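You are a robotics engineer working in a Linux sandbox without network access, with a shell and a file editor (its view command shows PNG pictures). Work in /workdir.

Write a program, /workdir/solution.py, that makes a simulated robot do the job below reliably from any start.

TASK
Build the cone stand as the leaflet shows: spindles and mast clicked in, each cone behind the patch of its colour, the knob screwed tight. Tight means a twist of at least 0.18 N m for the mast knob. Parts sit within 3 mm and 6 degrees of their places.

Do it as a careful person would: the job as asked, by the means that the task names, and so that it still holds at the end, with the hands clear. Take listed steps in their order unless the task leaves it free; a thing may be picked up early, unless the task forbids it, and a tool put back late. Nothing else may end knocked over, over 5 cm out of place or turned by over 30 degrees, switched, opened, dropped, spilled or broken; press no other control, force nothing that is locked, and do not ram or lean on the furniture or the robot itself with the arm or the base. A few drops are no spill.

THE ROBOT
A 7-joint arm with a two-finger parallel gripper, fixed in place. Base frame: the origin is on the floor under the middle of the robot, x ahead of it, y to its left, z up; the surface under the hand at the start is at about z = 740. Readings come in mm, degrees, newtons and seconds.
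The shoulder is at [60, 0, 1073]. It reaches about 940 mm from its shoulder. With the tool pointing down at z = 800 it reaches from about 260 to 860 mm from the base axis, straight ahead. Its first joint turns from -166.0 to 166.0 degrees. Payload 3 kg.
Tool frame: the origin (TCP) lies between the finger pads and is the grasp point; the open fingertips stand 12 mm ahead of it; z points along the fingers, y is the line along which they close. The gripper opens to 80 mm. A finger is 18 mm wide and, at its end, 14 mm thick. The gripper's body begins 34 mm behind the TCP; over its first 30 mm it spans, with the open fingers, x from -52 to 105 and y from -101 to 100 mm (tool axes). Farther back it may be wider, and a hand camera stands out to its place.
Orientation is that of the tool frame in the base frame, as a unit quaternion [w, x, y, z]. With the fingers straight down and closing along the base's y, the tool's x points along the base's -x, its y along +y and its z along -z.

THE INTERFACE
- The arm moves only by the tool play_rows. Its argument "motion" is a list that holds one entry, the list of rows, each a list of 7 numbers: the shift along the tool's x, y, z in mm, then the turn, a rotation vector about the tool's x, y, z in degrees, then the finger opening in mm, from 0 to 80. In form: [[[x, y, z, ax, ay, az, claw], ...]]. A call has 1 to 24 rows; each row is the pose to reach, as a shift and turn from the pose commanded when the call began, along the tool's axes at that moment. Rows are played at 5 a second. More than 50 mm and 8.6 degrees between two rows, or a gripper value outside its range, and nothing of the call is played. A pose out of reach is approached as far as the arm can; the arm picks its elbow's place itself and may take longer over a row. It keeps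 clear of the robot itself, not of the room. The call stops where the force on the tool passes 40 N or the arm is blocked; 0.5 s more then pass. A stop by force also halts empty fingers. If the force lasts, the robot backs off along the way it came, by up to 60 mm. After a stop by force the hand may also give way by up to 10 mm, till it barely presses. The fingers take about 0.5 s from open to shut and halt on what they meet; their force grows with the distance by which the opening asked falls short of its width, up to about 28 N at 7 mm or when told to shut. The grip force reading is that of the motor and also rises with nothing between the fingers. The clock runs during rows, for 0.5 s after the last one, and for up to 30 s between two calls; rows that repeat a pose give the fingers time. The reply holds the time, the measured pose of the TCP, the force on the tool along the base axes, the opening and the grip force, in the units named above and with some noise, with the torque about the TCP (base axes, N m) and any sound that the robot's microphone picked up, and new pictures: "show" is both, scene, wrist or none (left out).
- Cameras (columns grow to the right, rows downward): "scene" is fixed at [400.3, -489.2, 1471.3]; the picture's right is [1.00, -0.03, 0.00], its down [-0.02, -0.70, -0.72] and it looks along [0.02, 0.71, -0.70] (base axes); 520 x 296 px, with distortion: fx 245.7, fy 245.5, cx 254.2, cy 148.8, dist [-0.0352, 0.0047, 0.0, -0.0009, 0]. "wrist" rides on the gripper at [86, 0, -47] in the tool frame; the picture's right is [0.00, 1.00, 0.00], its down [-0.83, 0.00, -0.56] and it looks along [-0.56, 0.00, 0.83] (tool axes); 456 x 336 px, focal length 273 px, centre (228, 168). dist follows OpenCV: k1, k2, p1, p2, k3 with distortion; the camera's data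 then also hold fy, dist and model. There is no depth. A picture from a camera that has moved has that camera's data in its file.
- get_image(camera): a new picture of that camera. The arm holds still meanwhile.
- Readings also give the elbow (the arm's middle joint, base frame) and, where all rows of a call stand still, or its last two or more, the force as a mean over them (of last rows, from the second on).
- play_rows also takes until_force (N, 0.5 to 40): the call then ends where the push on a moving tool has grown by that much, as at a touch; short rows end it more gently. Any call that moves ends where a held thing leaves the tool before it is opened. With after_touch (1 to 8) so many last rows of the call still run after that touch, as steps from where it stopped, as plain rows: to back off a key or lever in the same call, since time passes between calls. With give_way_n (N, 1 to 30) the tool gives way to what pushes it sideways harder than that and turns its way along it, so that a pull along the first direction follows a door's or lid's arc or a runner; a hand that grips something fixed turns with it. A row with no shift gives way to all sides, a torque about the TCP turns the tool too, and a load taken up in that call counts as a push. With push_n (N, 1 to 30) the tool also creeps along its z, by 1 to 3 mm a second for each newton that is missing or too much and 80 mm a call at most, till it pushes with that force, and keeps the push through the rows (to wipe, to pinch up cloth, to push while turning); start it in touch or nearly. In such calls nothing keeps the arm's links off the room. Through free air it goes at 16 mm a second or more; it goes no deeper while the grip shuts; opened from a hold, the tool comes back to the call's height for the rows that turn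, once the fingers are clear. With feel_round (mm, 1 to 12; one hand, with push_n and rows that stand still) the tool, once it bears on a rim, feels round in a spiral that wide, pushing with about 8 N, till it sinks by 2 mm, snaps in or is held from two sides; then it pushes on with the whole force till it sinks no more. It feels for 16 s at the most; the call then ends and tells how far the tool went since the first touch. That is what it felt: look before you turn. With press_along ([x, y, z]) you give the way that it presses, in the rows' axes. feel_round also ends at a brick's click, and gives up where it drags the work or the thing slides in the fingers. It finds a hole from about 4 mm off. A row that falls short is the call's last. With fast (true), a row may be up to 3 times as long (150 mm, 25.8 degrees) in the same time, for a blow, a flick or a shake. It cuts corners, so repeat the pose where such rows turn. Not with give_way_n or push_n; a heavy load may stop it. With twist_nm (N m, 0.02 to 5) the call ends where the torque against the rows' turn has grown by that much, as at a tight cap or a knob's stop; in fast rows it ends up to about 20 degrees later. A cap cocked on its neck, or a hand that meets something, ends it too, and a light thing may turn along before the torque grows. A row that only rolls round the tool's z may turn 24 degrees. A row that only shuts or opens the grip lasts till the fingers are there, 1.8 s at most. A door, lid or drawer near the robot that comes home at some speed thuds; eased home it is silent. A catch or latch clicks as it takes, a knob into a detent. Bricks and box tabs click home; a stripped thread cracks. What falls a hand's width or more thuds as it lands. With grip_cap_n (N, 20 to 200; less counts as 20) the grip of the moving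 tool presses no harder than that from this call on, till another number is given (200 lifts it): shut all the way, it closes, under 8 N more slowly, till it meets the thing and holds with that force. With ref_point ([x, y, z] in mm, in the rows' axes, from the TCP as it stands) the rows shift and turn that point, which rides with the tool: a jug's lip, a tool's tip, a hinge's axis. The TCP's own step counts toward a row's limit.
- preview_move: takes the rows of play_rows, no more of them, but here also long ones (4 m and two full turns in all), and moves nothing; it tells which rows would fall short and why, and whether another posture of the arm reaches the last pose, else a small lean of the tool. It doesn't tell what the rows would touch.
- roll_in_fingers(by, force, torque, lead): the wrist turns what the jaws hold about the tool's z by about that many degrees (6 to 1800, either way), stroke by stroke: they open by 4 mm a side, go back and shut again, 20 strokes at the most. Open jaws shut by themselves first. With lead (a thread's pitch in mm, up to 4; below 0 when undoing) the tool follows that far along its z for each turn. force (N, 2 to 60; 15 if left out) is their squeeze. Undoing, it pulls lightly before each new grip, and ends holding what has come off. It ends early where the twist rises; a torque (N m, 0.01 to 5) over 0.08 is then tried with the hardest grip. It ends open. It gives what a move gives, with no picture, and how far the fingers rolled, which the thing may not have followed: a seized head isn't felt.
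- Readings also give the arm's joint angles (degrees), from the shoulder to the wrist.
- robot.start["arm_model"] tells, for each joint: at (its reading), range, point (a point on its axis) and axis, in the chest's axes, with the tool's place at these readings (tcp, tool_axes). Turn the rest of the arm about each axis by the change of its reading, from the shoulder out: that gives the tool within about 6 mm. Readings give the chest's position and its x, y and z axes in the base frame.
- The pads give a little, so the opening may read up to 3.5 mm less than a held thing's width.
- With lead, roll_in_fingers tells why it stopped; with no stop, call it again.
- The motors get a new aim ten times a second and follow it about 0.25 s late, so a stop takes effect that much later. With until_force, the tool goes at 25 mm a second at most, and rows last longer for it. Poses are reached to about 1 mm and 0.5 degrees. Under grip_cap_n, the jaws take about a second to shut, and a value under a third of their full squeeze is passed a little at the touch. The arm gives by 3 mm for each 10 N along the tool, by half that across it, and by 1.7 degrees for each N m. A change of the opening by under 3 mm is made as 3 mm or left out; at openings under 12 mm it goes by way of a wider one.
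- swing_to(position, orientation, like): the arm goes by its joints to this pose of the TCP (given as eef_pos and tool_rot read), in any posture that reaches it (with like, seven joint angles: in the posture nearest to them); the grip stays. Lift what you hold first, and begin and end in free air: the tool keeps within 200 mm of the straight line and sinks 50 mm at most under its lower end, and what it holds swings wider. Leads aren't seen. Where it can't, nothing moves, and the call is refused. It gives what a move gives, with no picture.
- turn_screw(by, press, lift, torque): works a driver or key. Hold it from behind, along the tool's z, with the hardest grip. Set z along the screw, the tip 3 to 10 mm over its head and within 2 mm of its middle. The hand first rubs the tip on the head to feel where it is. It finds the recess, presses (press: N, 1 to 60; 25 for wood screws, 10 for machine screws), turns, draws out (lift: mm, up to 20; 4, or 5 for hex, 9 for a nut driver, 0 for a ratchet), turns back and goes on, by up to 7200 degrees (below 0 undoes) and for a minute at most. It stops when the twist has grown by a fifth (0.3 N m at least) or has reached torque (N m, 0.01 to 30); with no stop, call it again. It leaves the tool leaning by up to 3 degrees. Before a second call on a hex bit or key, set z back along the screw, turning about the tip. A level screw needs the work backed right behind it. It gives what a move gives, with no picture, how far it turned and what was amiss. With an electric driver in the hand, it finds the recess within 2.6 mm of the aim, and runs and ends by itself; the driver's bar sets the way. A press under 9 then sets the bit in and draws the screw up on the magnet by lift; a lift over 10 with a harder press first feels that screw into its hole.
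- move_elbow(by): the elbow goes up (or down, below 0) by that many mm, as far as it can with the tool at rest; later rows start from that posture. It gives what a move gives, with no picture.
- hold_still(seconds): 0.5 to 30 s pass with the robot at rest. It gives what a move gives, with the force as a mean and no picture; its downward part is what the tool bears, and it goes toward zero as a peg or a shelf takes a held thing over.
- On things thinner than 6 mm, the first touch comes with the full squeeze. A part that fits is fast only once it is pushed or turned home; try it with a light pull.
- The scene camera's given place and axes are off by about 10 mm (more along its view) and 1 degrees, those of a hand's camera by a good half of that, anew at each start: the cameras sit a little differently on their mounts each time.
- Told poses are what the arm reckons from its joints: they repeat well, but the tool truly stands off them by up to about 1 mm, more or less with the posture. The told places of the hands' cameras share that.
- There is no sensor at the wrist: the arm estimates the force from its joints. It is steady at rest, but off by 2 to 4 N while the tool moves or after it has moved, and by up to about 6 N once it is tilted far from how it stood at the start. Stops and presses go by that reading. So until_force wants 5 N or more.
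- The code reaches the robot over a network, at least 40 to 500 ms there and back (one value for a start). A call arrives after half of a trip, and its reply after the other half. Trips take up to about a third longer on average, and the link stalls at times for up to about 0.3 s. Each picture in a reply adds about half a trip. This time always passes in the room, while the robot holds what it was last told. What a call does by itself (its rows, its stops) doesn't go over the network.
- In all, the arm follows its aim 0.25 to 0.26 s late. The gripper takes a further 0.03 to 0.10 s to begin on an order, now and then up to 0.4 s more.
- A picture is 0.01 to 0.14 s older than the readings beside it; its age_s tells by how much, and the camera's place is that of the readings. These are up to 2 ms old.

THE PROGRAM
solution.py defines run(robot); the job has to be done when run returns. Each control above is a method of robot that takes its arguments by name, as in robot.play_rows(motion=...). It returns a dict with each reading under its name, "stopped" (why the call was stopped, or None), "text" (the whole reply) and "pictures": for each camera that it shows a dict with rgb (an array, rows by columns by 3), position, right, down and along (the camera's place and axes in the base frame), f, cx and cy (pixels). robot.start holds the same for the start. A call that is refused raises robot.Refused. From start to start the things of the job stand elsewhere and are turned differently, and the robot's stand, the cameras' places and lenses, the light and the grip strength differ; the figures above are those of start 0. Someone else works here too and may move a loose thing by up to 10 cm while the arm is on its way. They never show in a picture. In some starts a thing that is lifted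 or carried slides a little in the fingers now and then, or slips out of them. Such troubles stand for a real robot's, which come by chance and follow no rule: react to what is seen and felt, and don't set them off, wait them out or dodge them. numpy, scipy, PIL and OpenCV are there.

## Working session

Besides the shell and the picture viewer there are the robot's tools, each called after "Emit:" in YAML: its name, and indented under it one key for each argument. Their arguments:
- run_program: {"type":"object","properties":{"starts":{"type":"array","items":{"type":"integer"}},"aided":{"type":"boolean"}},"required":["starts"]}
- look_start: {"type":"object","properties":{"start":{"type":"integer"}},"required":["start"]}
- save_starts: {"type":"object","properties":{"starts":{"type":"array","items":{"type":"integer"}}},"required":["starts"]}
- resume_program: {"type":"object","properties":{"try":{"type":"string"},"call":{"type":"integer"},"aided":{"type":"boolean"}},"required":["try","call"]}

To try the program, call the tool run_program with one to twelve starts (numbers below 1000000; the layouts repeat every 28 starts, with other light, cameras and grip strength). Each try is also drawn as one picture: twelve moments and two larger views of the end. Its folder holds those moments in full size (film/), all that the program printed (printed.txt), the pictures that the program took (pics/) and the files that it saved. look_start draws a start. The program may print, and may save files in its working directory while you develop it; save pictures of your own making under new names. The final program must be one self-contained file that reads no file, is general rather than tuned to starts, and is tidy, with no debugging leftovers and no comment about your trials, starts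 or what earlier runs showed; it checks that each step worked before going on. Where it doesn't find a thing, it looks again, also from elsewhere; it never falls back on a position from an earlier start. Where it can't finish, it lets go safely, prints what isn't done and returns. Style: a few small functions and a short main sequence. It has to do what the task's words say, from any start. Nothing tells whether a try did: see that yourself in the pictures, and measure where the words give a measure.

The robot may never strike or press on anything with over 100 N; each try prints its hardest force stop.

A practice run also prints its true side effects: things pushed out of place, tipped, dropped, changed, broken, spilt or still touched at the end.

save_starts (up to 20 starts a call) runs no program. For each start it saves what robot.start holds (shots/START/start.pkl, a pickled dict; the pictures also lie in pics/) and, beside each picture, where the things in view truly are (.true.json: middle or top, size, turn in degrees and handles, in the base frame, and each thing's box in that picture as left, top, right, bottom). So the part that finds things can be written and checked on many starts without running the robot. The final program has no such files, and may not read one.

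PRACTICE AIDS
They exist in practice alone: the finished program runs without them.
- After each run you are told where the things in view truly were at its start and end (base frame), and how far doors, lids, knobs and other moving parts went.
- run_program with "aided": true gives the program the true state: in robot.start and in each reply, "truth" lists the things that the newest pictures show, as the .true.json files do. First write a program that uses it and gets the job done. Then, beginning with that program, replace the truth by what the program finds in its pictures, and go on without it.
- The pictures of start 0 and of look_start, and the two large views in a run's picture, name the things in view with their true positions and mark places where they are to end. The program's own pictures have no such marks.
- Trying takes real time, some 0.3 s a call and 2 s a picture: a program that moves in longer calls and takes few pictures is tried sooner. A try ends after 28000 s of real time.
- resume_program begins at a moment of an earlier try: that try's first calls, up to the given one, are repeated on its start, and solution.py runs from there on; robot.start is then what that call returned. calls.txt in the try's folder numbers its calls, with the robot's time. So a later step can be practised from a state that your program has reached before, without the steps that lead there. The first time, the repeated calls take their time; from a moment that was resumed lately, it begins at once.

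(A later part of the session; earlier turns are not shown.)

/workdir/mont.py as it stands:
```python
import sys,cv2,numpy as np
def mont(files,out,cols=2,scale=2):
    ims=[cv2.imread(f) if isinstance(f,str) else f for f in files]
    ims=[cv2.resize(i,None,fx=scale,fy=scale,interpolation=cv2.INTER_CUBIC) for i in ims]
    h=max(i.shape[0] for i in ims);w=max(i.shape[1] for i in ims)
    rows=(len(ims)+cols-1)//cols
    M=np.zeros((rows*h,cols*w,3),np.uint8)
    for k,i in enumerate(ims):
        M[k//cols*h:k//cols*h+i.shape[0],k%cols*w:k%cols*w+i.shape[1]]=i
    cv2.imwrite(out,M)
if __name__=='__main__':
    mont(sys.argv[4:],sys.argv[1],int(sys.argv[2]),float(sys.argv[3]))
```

Emit:
run_program:
  starts: [84,85,86,87,89,90,92,93,95,96,97,99]
  aided: true

```text
start 84: the program ran to its end; ended at 1601 s after 747 calls; force stops 0; side effects: none; picture: runs/028_start84/film.png
truly, at the start (base frame, mm): cone stand base middle [694.0, 279.0, 760.0], turned -127.0 degrees; cone dish middle [314.0, 363.0, 752.0], turned -44.0 degrees; cone holder middle [427.0, 384.0, 765.0], turned -51.0 degrees; overlock cone middle [779.0, 80.0, 798.0], turned -144.0 degrees; cone dish middle [361.0, 251.0, 752.0], turned 133.0 degrees; cone holder middle [438.0, 489.0, 765.0], turned -173.0 degrees; overlock cone middle [729.0, 2.0, 798.0], turned 145.0 degrees; cone dish middle [346.0, 445.0, 752.0], turned 21.0 degrees; cone holder middle [389.0, 320.0, 765.0], turned 53.0 degrees; overlock cone middle [870.0, 31.0, 798.0], turned -37.0 degrees; cone dish middle [468.0, 336.0, 752.0], turned -147.0 degrees; cone holder middle [525.0, 395.0, 765.0], turned -44.0 degrees; overlock cone middle [805.0, -61.0, 798.0], turned 65.0 degrees; thread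 guide bar middle [896.0, -58.0, 754.0], turned 53.0 degrees; spindle middle [449.0, 559.0, 788.0], turned -44.0 degrees; spindle middle [489.0, 520.0, 788.0], turned -44.0 degrees
truly, at the end (base frame, mm): cone stand base middle [694.0, 279.0, 760.0], turned -127.0 degrees; cone dish middle [665.0, 241.0, 774.0], turned -71.0 degrees; overlock cone middle [764.0, 374.0, 823.0], turned -66.0 degrees; cone dish middle [723.0, 317.0, 774.0], turned 151.0 degrees; cone holder middle [723.0, 317.0, 790.0], turned 175.0 degrees; overlock cone middle [723.0, 318.0, 823.0], turned 171.0 degrees; cone dish middle [622.0, 185.0, 774.0], turned -20.0 degrees; overlock cone middle [665.0, 240.0, 823.0], turned -43.0 degrees; cone dish middle [765.0, 373.0, 774.0], turned -16.0 degrees; overlock cone middle [623.0, 184.0, 823.0], turned 95.0 degrees; thread guide bar middle [694.0, 279.0, 925.0], turned 53.0 degrees; square mast middle [694.0, 279.0, 846.0], turned -37.0 degrees; mast knob middle [694.0, 279.0, 942.0], turned -17.0 degrees; spindle board middle [422.0, 411.0, 755.0], turned -44.0 degrees; cone board middle [825.0, -4.0, 758.0], turned -37.0 degrees
The cone stand is built.

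start 85: the program ran to its end; ended at 1334 s after 571 calls; force stops 0; side effects: none; picture: runs/028_start85/film.png
truly, at the start (base frame, mm): cone stand base middle [607.0, 257.0, 760.0], turned -118.0 degrees; cone dish middle [211.0, 527.0, 750.0], turned 40.0 degrees; cone holder middle [412.0, 549.0, 765.0], turned -139.0 degrees; overlock cone middle [743.0, 153.0, 798.0], turned -43.0 degrees; cone dish middle [255.0, 357.0, 752.0], turned 101.0 degrees; cone holder middle [360.0, 535.0, 765.0], turned -132.0 degrees; overlock cone middle [675.0, 79.0, 798.0], turned -43.0 degrees; cone dish middle [299.0, 504.0, 752.0], turned -45.0 degrees; cone holder middle [243.0, 463.0, 765.0], turned -150.0 degrees; overlock cone middle [809.0, 92.0, 798.0], turned -43.0 degrees; cone dish middle [382.0, 350.0, 750.0], turned 45.0 degrees; cone holder middle [467.0, 488.0, 765.0], turned -7.0 degrees; overlock cone middle [756.0, 29.0, 798.0], turned 82.0 degrees; thread guide bar middle [827.0, 0.0, 754.0], turned 47.0 degrees; spindle middle [375.0, 636.0, 788.0], turned -45.0 degrees; spindle middle [415.0, 596.0, 788.0], turned -45.0 degrees
truly, at the end (base frame, mm): cone stand base middle [607.0, 258.0, 760.0], turned -118.0 degrees; cone dish middle [552.0, 153.0, 774.0], turned -80.0 degrees; overlock cone middle [662.0, 362.0, 823.0], turned -4.0 degrees; cone dish middle [584.0, 215.0, 774.0], turned 117.0 degrees; overlock cone middle [629.0, 300.0, 823.0], turned -16.0 degrees; cone dish middle [629.0, 300.0, 774.0], turned -124.0 degrees; overlock cone middle [584.0, 216.0, 823.0], turned -30.0 degrees; cone dish middle [661.0, 362.0, 774.0], turned -57.0 degrees; overlock cone middle [553.0, 153.0, 823.0], turned 95.0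 degrees; thread guide bar middle [607.0, 257.0, 925.0], turned 63.0 degrees; square mast middle [607.0, 258.0, 846.0], turned -27.0 degrees; mast knob middle [607.0, 258.0, 942.0], turned -25.0 degrees; cone board middle [761.0, 61.0, 758.0], turned -43.0 degrees
The cone stand is built.

start 86: the program ran to its end; ended at 1207 s after 582 calls; force stops 0; side effects: none; picture: runs/028_start86/film.png
truly, at the start (base frame, mm): cone stand base middle [740.0, 224.0, 760.0], turned 49.0 degrees; cone dish middle [264.0, 413.0, 752.0], turned 27.0 degrees; cone holder middle [381.0, 521.0, 765.0], turned -44.0 degrees; overlock cone middle [809.0, 103.0, 798.0], turned -43.0 degrees; cone dish middle [335.0, 310.0, 752.0], turned 149.0 degrees; cone holder middle [421.0, 482.0, 765.0], turned -44.0 degrees; overlock cone middle [741.0, 30.0, 798.0], turned -43.0 degrees; cone dish middle [352.0, 435.0, 752.0], turned -44.0 degrees; cone holder middle [525.0, 182.0, 757.0], turned -30.0 degrees; overlock cone middle [875.0, 41.0, 798.0], turned -43.0 degrees; cone dish middle [432.0, 343.0, 752.0], turned 87.0 degrees; cone holder middle [501.0, 404.0, 765.0], turned -44.0 degrees; overlock cone middle [806.0, -32.0, 798.0], turned -43.0 degrees; thread guide bar middle [838.0, -92.0, 754.0], turned 51.0 degrees; spindle middle [426.0, 567.0, 788.0], turned -44.0 degrees; spindle middle [467.0, 528.0, 788.0], turned -44.0 degrees
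truly, at the end (base frame, mm): cone stand base middle [740.0, 224.0, 760.0], turned 49.0 degrees; cone dish middle [662.0, 135.0, 774.0], turned -9.0 degrees; overlock cone middle [663.0, 134.0, 823.0], turned 13.0 degrees; cone dish middle [771.0, 260.0, 774.0], turned 123.0 degrees; overlock cone middle [709.0, 188.0, 823.0], turned -26.0 degrees; cone dish middle [708.0, 188.0, 774.0], turned -17.0 degrees; overlock cone middle [773.0, 260.0, 823.0], turned -69.0 degrees; cone dish middle [817.0, 313.0, 774.0], turned 41.0 degrees; cone holder middle [772.0, 260.0, 790.0], turned -57.0 degrees; overlock cone middle [818.0, 312.0, 823.0], turned -82.0 degrees; thread guide bar middle [740.0, 224.0, 925.0], turned 49.0 degrees; spindle middle [771.0, 260.0, 794.0], turned -71.0 degrees; square mast middle [740.0, 224.0, 846.0], turned -41.0 degrees; mast knob middle [740.0, 224.0, 942.0], turned -153.0 degrees; cone board middle [826.0, 11.0, 758.0], turned -43.0 degrees
The cone stand is built.

start 87: the program ran to its end; ended at 1269 s after 598 calls; force stops 0; side effects: none; picture: runs/028_start87/film.png
truly, at the start (base frame, mm): cone stand base middle [682.0, 329.0, 760.0], turned 67.0 degrees; cone dish middle [340.0, 461.0, 752.0], turned -31.0 degrees; cone holder middle [534.0, 447.0, 765.0], turned 46.0 degrees; overlock cone middle [844.0, 209.0, 798.0], turned 125.0 degrees; cone dish middle [462.0, 374.0, 752.0], turned 112.0 degrees; cone holder middle [424.0, 626.0, 765.0], turned -45.0 degrees; overlock cone middle [770.0, 109.0, 798.0], turned -44.0 degrees; cone dish middle [378.0, 528.0, 752.0], turned 146.0 degrees; cone holder middle [459.0, 591.0, 765.0], turned -53.0 degrees; overlock cone middle [904.0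, 117.0, 798.0], turned -44.0 degrees; cone dish middle [479.0, 476.0, 752.0], turned -40.0 degrees; cone holder middle [562.0, 497.0, 765.0], turned 153.0 degrees; overlock cone middle [834.0, 46.0, 798.0], turned -44.0 degrees; thread guide bar middle [919.0, 26.0, 754.0], turned 46.0 degrees; spindle middle [517.0, 635.0, 788.0], turned -40.0 degrees; spindle middle [560.0, 600.0, 788.0], turned -40.0 degrees
truly, at the end (base frame, mm): cone stand base middle [682.0, 329.0, 760.0], turned 67.0 degrees; cone dish middle [664.0, 285.0, 774.0], turned -60.0 degrees; cone holder middle [701.0, 373.0, 790.0], turned 39.0 degrees; overlock cone middle [637.0, 221.0, 823.0], turned 124.0 degrees; cone dish middle [701.0, 373.0, 774.0], turned 107.0 degrees; overlock cone middle [664.0, 284.0, 823.0], turned -30.0 degrees; cone dish middle [637.0, 220.0, 774.0], turned 126.0 degrees; overlock cone middle [701.0, 372.0, 823.0], turned -42.0 degrees; cone dish middle [728.0, 437.0, 774.0], turned -37.0 degrees; overlock cone middle [727.0, 437.0, 823.0], turned -68.0 degrees; thread guide bar middle [682.0, 329.0, 925.0], turned 67.0 degrees; square mast middle [682.0, 329.0, 846.0], turned -113.0 degrees; mast knob middle [682.0, 329.0, 942.0], turned -108.0 degrees; cone board middle [855.0, 89.0, 758.0], turned -44.0 degrees; spindle board middle [458.0, 521.0, 755.0], turned -40.0 degrees
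The cone stand is built.

start 89: the program ran to its end; ended at 1398 s after 563 calls; force stops 0; side effects: none; picture: runs/028_start89/film.png
truly, at the start (base frame, mm): cone stand base middle [712.0, 183.0, 760.0], turned 9.0 degrees; cone dish middle [303.0, 308.0, 751.0], turned -70.0 degrees; cone holder middle [527.0, 424.0, 765.0], turned -26.0 degrees; overlock cone middle [849.0, 67.0, 798.0], turned 155.0 degrees; cone dish middle [401.0, 236.0, 752.0], turned -152.0 degrees; cone holder middle [473.0, 446.0, 765.0], turned -51.0 degrees; overlock cone middle [776.0, -10.0, 798.0], turned 30.0 degrees; cone dish middle [351.0, 425.0, 752.0], turned -171.0 degrees; cone holder middle [483.0, 282.0, 765.0], turned 173.0 degrees; overlock cone middle [893.0, -5.0, 798.0], turned 96.0 degrees; cone dish middle [456.0, 337.0, 752.0], turned -51.0 degrees; cone holder middle [544.0, 359.0, 765.0], turned -51.0 degrees; overlock cone middle [852.0, -81.0, 798.0], turned -45.0 degrees; thread guide bar middle [937.0, -102.0, 754.0], turned 45.0 degrees; spindle middle [523.0, 487.0, 788.0], turned -51.0 degrees; spindle middle [559.0, 444.0, 788.0], turned -51.0 degrees
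truly, at the end (base frame, mm): cone stand base middle [712.0, 182.0, 760.0], turned 9.0 degrees; cone dish middle [595.0, 164.0, 774.0], turned -30.0 degrees; overlock cone middle [595.0, 165.0, 823.0], turned -178.0 degrees; cone dish middle [828.0, 201.0, 774.0], turned 163.0 degrees; overlock cone middle [664.0, 175.0, 823.0], turned 46.0 degrees; cone dish middle [665.0, 175.0, 774.0], turned 124.0 degrees; overlock cone middle [760.0, 190.0, 823.0], turned 67.0 degrees; cone dish middle [760.0, 190.0, 774.0], turned -84.0 degrees; overlock cone middle [829.0, 200.0, 823.0], turned -34.0 degrees; thread guide bar middle [712.0, 182.0, 925.0], turned 9.0 degrees; square mast middle [712.0, 182.0, 846.0], turned 9.0 degrees; mast knob middle [712.0, 182.0, 942.0], turned 46.0 degrees; cone board middle [873.0, -39.0, 758.0], turned -45.0 degrees
The cone stand is built.

start 90: the program ran to its end; ended at 1321 s after 582 calls; force stops 0; side effects: none; picture: runs/028_start90/film.png
truly, at the start (base frame, mm): cone stand base middle [604.0, 392.0, 760.0], turned -32.0 degrees; cone dish middle [226.0, 555.0, 752.0], turned 165.0 degrees; cone holder middle [270.0, 622.0, 765.0], turned 94.0 degrees; overlock cone middle [788.0, 265.0, 798.0], turned -45.0 degrees; cone dish middle [349.0, 435.0, 752.0], turned -129.0 degrees; cone holder middle [469.0, 637.0, 765.0], turned 14.0 degrees; overlock cone middle [718.0, 194.0, 798.0], turned -45.0 degrees; cone dish middle [337.0, 565.0, 752.0], turned 32.0 degrees; cone holder middle [358.0, 691.0, 765.0], turned 42.0 degrees; overlock cone middle [852.0, 202.0, 798.0], turned -45.0 degrees; cone dish middle [422.0, 513.0, 752.0], turned 120.0 degrees; cone holder middle [492.0, 576.0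, 765.0], turned -45.0 degrees; overlock cone middle [794.0, 128.0, 798.0], turned -2.0 degrees; thread guide bar middle [866.0, 110.0, 754.0], turned 45.0 degrees; spindle middle [418.0, 740.0, 788.0], turned -45.0 degrees; spindle middle [458.0, 701.0, 788.0], turned -45.0 degrees
truly, at the end (base frame, mm): cone stand base middle [604.0, 391.0, 760.0], turned -33.0 degrees; cone dish middle [505.0, 455.0, 774.0], turned -173.0 degrees; overlock cone middle [505.0, 455.0, 823.0], turned 58.0 degrees; cone dish middle [644.0, 365.0, 774.0], turned -142.0 degrees; overlock cone middle [564.0, 416.0, 823.0], turned -12.0 degrees; cone dish middle [563.0, 417.0, 774.0], turned 1.0 degrees; overlock cone middle [643.0, 366.0, 823.0], turned -84.0 degrees; cone dish middle [703.0, 328.0, 774.0], turned 43.0 degrees; overlock cone middle [702.0, 326.0, 823.0], turned 20.0 degrees; thread guide bar middle [604.0, 391.0, 925.0], turned 148.0 degrees; square mast middle [604.0, 391.0, 846.0], turned -33.0 degrees; mast knob middle [604.0, 391.0, 942.0], turned 51.0 degrees; spindle board middle [390.0, 592.0, 755.0], turned -45.0 degrees; cone board middle [803.0, 173.0, 758.0], turned -45.0 degrees
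The cone stand is built.

start 92: the program ran to its end; ended at 1259 s after 590 calls; force stops 0; side effects: none; picture: runs/028_start92/film.png
truly, at the start (base frame, mm): cone stand base middle [369.0, 584.0, 760.0], turned 91.0 degrees; cone dish middle [-69.0, 437.0, 752.0], turned -4.0 degrees; cone holder middle [-103.0, 677.0, 765.0], turned 88.0 degrees; overlock cone middle [515.0, 644.0, 798.0], turned 3.0 degrees; cone dish middle [25.0, 432.0, 752.0], turned 151.0 degrees; cone holder middle [-9.0, 594.0, 765.0], turned -123.0 degrees; overlock cone middle [521.0, 544.0, 798.0], turned 3.0 degrees; cone dish middle [-97.0, 579.0, 752.0], turned 12.0 degrees; cone holder middle [1.0, 544.0, 765.0], turned -91.0 degrees; overlock cone middle [605.0, 648.0, 798.0], turned 3.0 degrees; cone dish middle [150.0, 511.0, 744.0], turned -100.0 degrees; cone holder middle [60.0, 582.0, 765.0], turned -152.0 degrees; overlock cone middle [610.0, 549.0, 798.0], turned 3.0 degrees; thread guide bar middle [683.0, 597.0, 754.0], turned 93.0 degrees; spindle middle [-90.0, 715.0, 788.0], turned -1.0 degrees; spindle middle [-34.0, 715.0, 788.0], turned -1.0 degrees
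truly, at the end (base frame, mm): cone stand base middle [369.0, 584.0, 760.0], turned 91.0 degrees; cone dish middle [370.0, 536.0, 774.0], turned -55.0 degrees; overlock cone middle [372.0, 465.0, 823.0], turned 25.0 degrees; cone dish middle [368.0, 632.0, 774.0], turned 163.0 degrees; overlock cone middle [370.0, 536.0, 823.0], turned 20.0 degrees; cone dish middle [372.0, 467.0, 774.0], turned -28.0 degrees; overlock cone middle [367.0, 631.0, 823.0], turned -22.0 degrees; thread guide bar middle [369.0, 584.0, 925.0], turned 91.0 degrees; square mast middle [369.0, 584.0, 846.0], turned -89.0 degrees; mast knob middle [369.0, 584.0, 942.0], turned 1.0 degrees; cone board middle [593.0, 593.0, 758.0], turned 3.0 degrees
The cone stand is built.

start 93: the program ran to its end; ended at 1569 s after 669 calls; force stops 0; side effects: none; picture: runs/028_start93/film.png
truly, at the start (base frame, mm): cone stand base middle [674.0, 301.0, 760.0], turned 73.0 degrees; cone dish middle [247.0, 441.0, 752.0], turned -4.0 degrees; cone holder middle [303.0, 526.0, 765.0], turned -19.0 degrees; overlock cone middle [764.0, 123.0, 798.0], turned -45.0 degrees; cone dish middle [333.0, 276.0, 751.0], turned -89.0 degrees; cone holder middle [435.0, 349.0, 765.0], turned 161.0 degrees; overlock cone middle [693.0, 53.0, 798.0], turned -45.0 degrees; cone dish middle [419.0, 508.0, 752.0], turned -4.0 degrees; cone holder middle [358.0, 553.0, 765.0], turned 91.0 degrees; overlock cone middle [827.0, 60.0, 798.0], turned -45.0 degrees; cone dish middle [398.0, 405.0, 752.0], turned -45.0 degrees; cone holder middle [356.0, 451.0, 765.0], turned -34.0 degrees; overlock cone middle [757.0, -11.0, 798.0], turned -45.0 degrees; thread guide bar middle [841.0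, -32.0, 754.0], turned 45.0 degrees; spindle middle [411.0, 600.0, 788.0], turned -45.0 degrees; spindle middle [450.0, 561.0, 788.0], turned -45.0 degrees
truly, at the end (base frame, mm): cone stand base middle [675.0, 301.0, 760.0], turned 73.0 degrees; cone dish middle [640.0, 188.0, 774.0], turned 5.0 degrees; overlock cone middle [640.0, 187.0, 823.0], turned -30.0 degrees; cone dish middle [661.0, 255.0, 774.0], turned -56.0 degrees; overlock cone middle [661.0, 254.0, 823.0], turned -18.0 degrees; cone dish middle [688.0, 347.0, 774.0], turned 45.0 degrees; overlock cone middle [688.0, 348.0, 823.0], turned -32.0 degrees; cone dish middle [709.0, 414.0, 774.0], turned -64.0 degrees; overlock cone middle [709.0, 416.0, 823.0], turned -22.0 degrees; thread guide bar middle [675.0, 301.0, 925.0], turned 74.0 degrees; square mast middle [675.0, 301.0, 846.0], turned -17.0 degrees; mast knob middle [675.0, 301.0, 942.0], turned 140.0 degrees; cone board middle [778.0, 31.0, 758.0], turned -45.0 degrees
The cone stand is built.

start 95: the program ran to its end; ended at 1577 s after 693 calls; force stops 0; side effects: none; picture: runs/028_start95/film.png
truly, at the start (base frame, mm): cone stand base middle [706.0, 316.0, 760.0], turned 60.0 degrees; cone dish middle [270.0, 460.0, 752.0], turned -175.0 degrees; cone holder middle [411.0, 601.0, 765.0], turned -23.0 degrees; overlock cone middle [804.0, 164.0, 798.0], turned -42.0 degrees; cone dish middle [396.0, 308.0, 751.0], turned 125.0 degrees; cone holder middle [352.0, 545.0, 765.0], turned -30.0 degrees; overlock cone middle [738.0, 90.0, 798.0], turned -42.0 degrees; cone dish middle [472.0, 365.0, 750.0], turned -55.0 degrees; cone holder middle [484.0, 498.0, 765.0], turned -50.0 degrees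; overlock cone middle [871.0, 105.0, 798.0], turned -42.0 degrees; cone dish middle [414.0, 458.0, 752.0], turned 180.0 degrees; cone holder middle [499.0, 430.0, 765.0], turned -22.0 degrees; overlock cone middle [805.0, 30.0, 798.0], turned -42.0 degrees; thread guide bar middle [891.0, 14.0, 754.0], turned 48.0 degrees; spindle middle [463.0, 626.0, 788.0], turned -50.0 degrees; spindle middle [498.0, 582.0, 788.0], turned -50.0 degrees
truly, at the end (base frame, mm): cone stand base middle [706.0, 317.0, 760.0], turned 60.0 degrees; cone dish middle [646.0, 214.0, 774.0], turned 142.0 degrees; overlock cone middle [647.0, 215.0, 823.0], turned -18.0 degrees; cone dish middle [682.0, 275.0, 774.0], turned 70.0 degrees; overlock cone middle [682.0, 275.0, 823.0], turned -16.0 degrees; cone dish middle [766.0, 418.0, 774.0], turned -72.0 degrees; overlock cone middle [729.0, 358.0, 823.0], turned -59.0 degrees; cone dish middle [730.0, 357.0, 774.0], turned 164.0 degrees; overlock cone middle [765.0, 418.0, 823.0], turned -65.0 degrees; thread guide bar middle [706.0, 317.0, 925.0], turned 60.0 degrees; square mast middle [706.0, 317.0, 846.0], turned -30.0 degrees; mast knob middle [706.0, 317.0, 942.0], turned -28.0 degrees; cone board middle [823.0, 73.0, 758.0], turned -42.0 degrees
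The cone stand is built.

start 96: the program ran to its end; ended at 1256 s after 548 calls; force stops 0; side effects: none; picture: runs/028_start96/film.png
truly, at the start (base frame, mm): cone stand base middle [573.0, 140.0, 760.0], turned 91.0 degrees; cone dish middle [255.0, 329.0, 752.0], turned -53.0 degrees; cone holder middle [403.0, 260.0, 765.0], turned 22.0 degrees; overlock cone middle [775.0, 42.0, 798.0], turned -47.0 degrees; cone dish middle [324.0, 276.0, 752.0], turned -51.0 degrees; cone holder middle [398.0, 425.0, 765.0], turned 51.0 degrees; overlock cone middle [701.0, -26.0, 798.0], turned -47.0 degrees; cone dish middle [317.0, 424.0, 752.0], turned -155.0 degrees; cone holder middle [442.0, 378.0, 765.0], turned 122.0 degrees; overlock cone middle [836.0, -24.0, 798.0], turned -47.0 degrees; cone dish middle [393.0, 331.0, 752.0], turned -51.0 degrees; cone holder middle [481.0, 353.0, 765.0], turned -51.0 degrees; overlock cone middle [762.0, -92.0, 798.0], turned -47.0 degrees; thread guide bar middle [846.0, -116.0, 754.0], turned 43.0 degrees; spindle middle [425.0, 524.0, 788.0], turned -51.0 degrees; spindle middle [460.0, 481.0, 788.0], turned -51.0 degrees
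truly, at the end (base frame, mm): cone stand base middle [573.0, 140.0, 760.0], turned 91.0 degrees; cone dish middle [574.0, 92.0, 774.0], turned -89.0 degrees; overlock cone middle [576.0, 22.0, 823.0], turned -43.0 degrees; cone dish middle [573.0, 187.0, 774.0], turned -107.0 degrees; overlock cone middle [574.0, 90.0, 823.0], turned -36.0 degrees; cone dish middle [574.0, 21.0, 774.0], turned 142.0 degrees; overlock cone middle [574.0, 187.0, 823.0], turned -50.0 degrees; cone dish middle [572.0, 257.0, 774.0], turned -68.0 degrees; overlock cone middle [573.0, 257.0, 823.0], turned -8.0 degrees; thread guide bar middle [573.0, 140.0, 925.0], turned 91.0 degrees; square mast middle [573.0, 140.0, 846.0], turned -90.0 degrees; mast knob middle [573.0, 140.0, 942.0], turned -12.0 degrees; cone board middle [785.0, -50.0, 758.0], turned -47.0 degrees; spindle board middle [381.0, 380.0, 755.0], turned -51.0 degrees
The cone stand is built.

start 97: the program ran to its end; ended at 1229 s after 554 calls; force stops 0; side effects: none; picture: runs/028_start97/film.png
truly, at the start (base frame, mm): cone stand base middle [667.0, 243.0, 760.0], turned -39.0 degrees; cone dish middle [245.0, 325.0, 752.0], turned -75.0 degrees; cone holder middle [355.0, 485.0, 765.0], turned -41.0 degrees; overlock cone middle [788.0, 53.0, 798.0], turned -45.0 degrees; cone dish middle [356.0, 199.0, 752.0], turned 77.0 degrees; cone holder middle [387.0, 458.0, 765.0], turned -40.0 degrees; overlock cone middle [718.0, -18.0, 798.0], turned -45.0 degrees; cone dish middle [320.0, 384.0, 752.0], turned -85.0 degrees; cone holder middle [440.0, 412.0, 765.0], turned -41.0 degrees; overlock cone middle [837.0, -14.0, 798.0], turned 71.0 degrees; cone dish middle [411.0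, 347.0, 752.0], turned 11.0 degrees; cone holder middle [508.0, 388.0, 765.0], turned -67.0 degrees; overlock cone middle [781.0, -81.0, 798.0], turned -45.0 degrees; thread guide bar middle [866.0, -102.0, 754.0], turned 45.0 degrees; spindle middle [483.0, 461.0, 788.0], turned -41.0 degrees; spindle middle [525.0, 425.0, 788.0], turned -41.0 degrees
truly, at the end (base frame, mm): cone stand base middle [667.0, 243.0, 760.0], turned -39.0 degrees; cone dish middle [575.0, 317.0, 774.0], turned -106.0 degrees; overlock cone middle [575.0, 316.0, 823.0], turned 68.0 degrees; cone dish middle [704.0, 212.0, 774.0], turned 108.0 degrees; overlock cone middle [630.0, 273.0, 823.0], turned -18.0 degrees; cone dish middle [630.0, 273.0, 774.0], turned -72.0 degrees; overlock cone middle [704.0, 211.0, 823.0], turned 91.0 degrees; cone dish middle [758.0, 168.0, 774.0], turned 64.0 degrees; overlock cone middle [758.0, 166.0, 823.0], turned -22.0 degrees; thread guide bar middle [667.0, 243.0, 925.0], turned 141.0 degrees; square mast middle [667.0, 243.0, 846.0], turned -39.0 degrees; mast knob middle [667.0, 243.0, 942.0], turned 142.0 degrees; cone board middle [803.0, -39.0, 758.0], turned -45.0 degrees; spindle board middle [380.0, 385.0, 755.0], turned -41.0 degrees
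The cone stand is built.

start 99: the program ran to its end; ended at 1206 s after 555 calls; force stops 0; side effects: none; picture: runs/028_start99/film.png
truly, at the start (base frame, mm): cone stand base middle [655.0, 90.0, 760.0], turned -137.0 degrees; cone dish middle [274.0, 317.0, 752.0], turned -126.0 degrees; cone holder middle [360.0, 427.0, 765.0], turned -141.0 degrees; overlock cone middle [816.0, 8.0, 798.0], turned -41.0 degrees; cone dish middle [322.0, 225.0, 752.0], turned -108.0 degrees; cone holder middle [410.0, 445.0, 765.0], turned -153.0 degrees; overlock cone middle [750.0, -67.0, 798.0], turned -41.0 degrees; cone dish middle [369.0, 356.0, 752.0], turned 109.0 degrees; cone holder middle [463.0, 375.0, 765.0], turned -107.0 degrees; overlock cone middle [883.0, -51.0, 798.0], turned -41.0 degrees; cone dish middle [463.0, 269.0, 752.0], turned -10.0 degrees; cone holder middle [519.0, 312.0, 765.0], turned -52.0 degrees; overlock cone middle [818.0, -126.0, 798.0], turned -41.0 degrees; thread guide bar middle [904.0, -142.0, 754.0], turned 49.0 degrees; spindle middle [537.0, 396.0, 788.0], turned -52.0 degrees; spindle middle [571.0, 352.0, 788.0], turned -52.0 degrees
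truly, at the end (base frame, mm): cone stand base middle [655.0, 90.0, 760.0], turned -137.0 degrees; cone dish middle [569.0, 10.0, 774.0], turned -176.0 degrees; overlock cone middle [741.0, 170.0, 823.0], turned -20.0 degrees; cone dish middle [691.0, 123.0, 774.0], turned -130.0 degrees; overlock cone middle [690.0, 122.0, 823.0], turned -30.0 degrees; cone dish middle [620.0, 57.0, 774.0], turned 72.0 degrees; cone holder middle [690.0, 123.0, 790.0], turned -130.0 degrees; overlock cone middle [619.0, 58.0, 823.0], turned -45.0 degrees; overlock cone middle [569.0, 10.0, 823.0], turned -28.0 degrees; thread guide bar middle [655.0, 90.0, 925.0], turned 43.0 degrees; square mast middle [655.0, 90.0, 846.0], turned -47.0 degrees; mast knob middle [655.0, 90.0, 942.0], turned -41.0 degrees; cone board middle [836.0, -83.0, 758.0], turned -41.0 degrees
The cone stand is built.
```

```bash
cd /workdir; for d in runs/028_*; do echo "== $d $(tail -1 $d/ev.txt)"; grep -E "##|peck|elbow" $d/ev.txt | grep -v "is built" | cut -c1-150; done; cat > ends.py <<'E'
import sys,glob,cv2,numpy as np
from mont import mont
ims=[]
for d in sorted(glob.glob(f'runs/{sys.argv[1]}_start*'),key=lambda d:int(d.split('start')[1])):
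    f=sorted(glob.glob(d+'/pics/*wrist.png'))
    for k in eval(sys.argv[2]) if len(sys.argv)>2 else (-3,):
        im=cv2.imread(f[k]); cv2.putText(im,d.split('start')[1],(4,20),0,.7,(255,0,0),2); ims.append(im)
mont(ims,'v/a.png',4,.85)
E
ls runs/028_start84/pics | tail -3; python3 ends.py 028
```

```text
== runs/028_start84 [748] end 1600.8 110
[61]   elbow [50.6, 38.8, -33.1, 91.1, 24.2, 57.3, 46.4] [47.0, 37.5, -28.4, 91.3, 20.5, 56.5, 48.4]
[146] ## Setback: the dish is not where it was.
[172] ## Setback: the dish is not where it was.
[185]   elbow [6.2, 44.5, 37.7, 70.0, -26.5, 73.6, -167.9] [23.5, 39.2, 10.5, 70.7, -6.9, 70.4, -176.8]
[268]   elbow [51.2, 38.8, -32.6, 102.9, 27.3, 46.6, -62.9] [30.2, 33.8, -9.1, 103.9, 6.9, 43.0, -50.6]
[327] ## Setback: the holder is not where it was.
[381]   elbow [-5.6, 17.8, 41.7, 109.6, -14.1, 57.8, -170.8] [11.9, 14.7, 22.5, 109.9, -6.7, 56.9, -175.6]
[464]   elbow [89.7, 57.0, -58.9, 123.2, -72.8, 35.6, -25.5] [56.0, 35.7, -22.0, 122.4, -95.2, 63.3, -22.5]
[484]   elbow [34.5, 46.4, -33.0, 89.7, 22.0, 44.7, 36.8] [21.8, 42.0, -17.2, 90.3, 5.5, 42.6, 46.0]
[567] ## Setback: the cone is not where it was.
[704]   elbow [-3.3, 33.1, 34.3, 86.8, -19.8, 66.1, -169.0] [5.0, 30.7, 23.4, 87.0, -13.0, 64.9, -172.8]
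== runs/028_start85 [572] end 1334.1 49
[9]   elbow [3.3, 27.6, -31.8, 97.3, 24.1, 33.2, -194.9] [-6.0, 25.4, -20.9, 97.9, 15.4, 31.7, -189.6]
[60]   elbow [60.6, 24.4, -37.5, 114.4, 19.9, 47.6, 46.5] [49.0, 21.6, -25.0, 114.7, 12.4, 46.3, 51.4]
[229]   elbow [-19.3, 29.3, 41.6, 122.2, -30.8, 39.3, -18.9] [2.5, 23.2, 19.7, 123.4, -13.1, 35.4, -30.7]
[238]   elbow [38.2, 33.1, 34.6, 123.7, -37.2, 35.8, -34.9] [63.8, 27.3, 9.9, 125.6, -14.5, 29.9, -50.0]
[291] ## Setback: the holder is not where it was.
== runs/028_start86 [583] end 1206.9 49
[9]   elbow [-0.8, 28.5, -35.0, 97.1, 26.5, 33.7, -196.1] [-8.6, 26.3, -25.8, 97.6, 18.8, 32.2, -191.6]
== runs/028_start87 [599] end 1268.7 52
[497]   elbow [79.3, 42.7, -53.8, 106.9, 6.0, 26.5, 57.6] [54.1, 30.3, -26.0, 105.3, -32.4, 30.6, 82.4]
== runs/028_start89 [564] end 1397.6 53
[10]   elbow [0.6, 30.2, -40.3, 96.7, 31.1, 35.0, -198.4] [-5.7, 27.8, -32.5, 97.2, 24.3, 33.4, -194.4]
[45]   elbow [41.6, 28.0, -31.5, 91.0, 15.6, 65.5, 50.7] [31.0, 25.8, -18.4, 91.0, 8.6, 64.7, 55.2]
[252]   elbow [-29.1, 30.4, 46.1, 123.3, -34.5, 40.2, -28.2] [-14.1, 24.5, 30.8, 124.4, -21.1, 36.3, -37.1]
[330]   elbow [15.0, 37.6, 32.7, 112.8, -31.7, 38.6, -27.6] [32.8, 32.8, 14.4, 114.0, -13.5, 34.7, -39.2]
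[469]   elbow [-19.9, 35.1, 32.4, 96.6, 26.7, 56.4, -106.8] [-12.3, 33.0, 23.0, 96.0, 33.0, 58.6, -110.3]
== runs/028_start90 [583] end 1320.7 53
== runs/028_start92 [591] end 1258.3 50
[475]   elbow [108.0, 30.6, -44.8, 112.0, -20.9, 33.6, 84.8] [80.8, 23.7, -14.8, 110.1, -42.7, 40.4, 98.1]
[512]   elbow [34.2, 21.2, 46.2, 107.1, -17.7, 59.0, -88.5] [46.3, 17.8, 32.4, 107.5, -11.1, 57.8, -92.9]
[515]   elbow [35.5, 20.6, 44.5, 107.3, -16.9, 58.7, -169.0] [50.4, 17.0, 27.8, 107.6, -9.4, 57.4, -173.8]
== runs/028_start93 [670] end 1568.2 56
[10]   elbow [5.9, 28.4, -35.0, 97.2, 26.0, 33.8, -195.3] [-4.3, 25.7, -22.9, 97.8, 16.1, 32.0, -189.5]
[117] ## Setback: the spindle is not where it was.
[173]   elbow [80.6, 52.7, -48.3, 111.9, -77.5, 43.5, -29.4] [50.9, 39.4, -13.8, 111.7, -96.6, 65.1, -28.3]
[287]   elbow [-16.2, 45.2, 45.2, 100.8, -39.8, 51.7, -26.8] [16.1, 34.1, 7.6, 103.2, -6.0, 43.4, -46.6]
[521] ## Setback: the mast is not where it was.
[535]   elbow [-9.8, 42.7, 30.6, 69.9, -21.4, 72.9, -169.6] [-3.7, 40.6, 20.8, 70.3, -14.1, 71.6, -173.0]
[582]   peck (0, 1) 25.6
[588]   peck (0, -1) 0.7
== runs/028_start95 [694] end 1576.9 68
[10]   elbow [14.3, 32.3, -45.2, 96.0, 35.9, 36.6, -201.4] [-2.1, 26.2, -25.0, 97.5, 18.6, 32.3, -191.0]
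[113] ## Setback: the spindle is not where it was.
[204] ## Setback: the dish is not where it was.
[359] ## Setback: the holder is not where it was.
== runs/028_start96 [549] end 1255.7 49
[17]   elbow [2.8, 31.2, -43.5, 96.6, 34.9, 35.8, -201.2] [-16.4, 25.2, -20.4, 98.0, 15.5, 31.6, -189.9]
== runs/028_start97 [555] end 1228.8 47
[9]   elbow [-0.7, 27.6, -31.5, 97.3, 24.0, 33.1, -194.6] [-10.5, 25.4, -20.1, 97.8, 14.7, 31.8, -189.0]
[428]   elbow [29.5, 51.3, -34.9, 79.3, 31.3, 59.0, 5.9] [16.7, 46.4, -16.7, 80.3, 14.5, 55.3, 13.9]
== runs/028_start99 [556] end 1205.5 48
[58]   elbow [45.8, 24.8, -39.3, 114.5, 20.7, 47.8, 46.3] [39.4, 22.9, -32.4, 114.8, 16.3, 46.9, 49.2]
809_wrist.png
811_wrist.json
811_wrist.png
```

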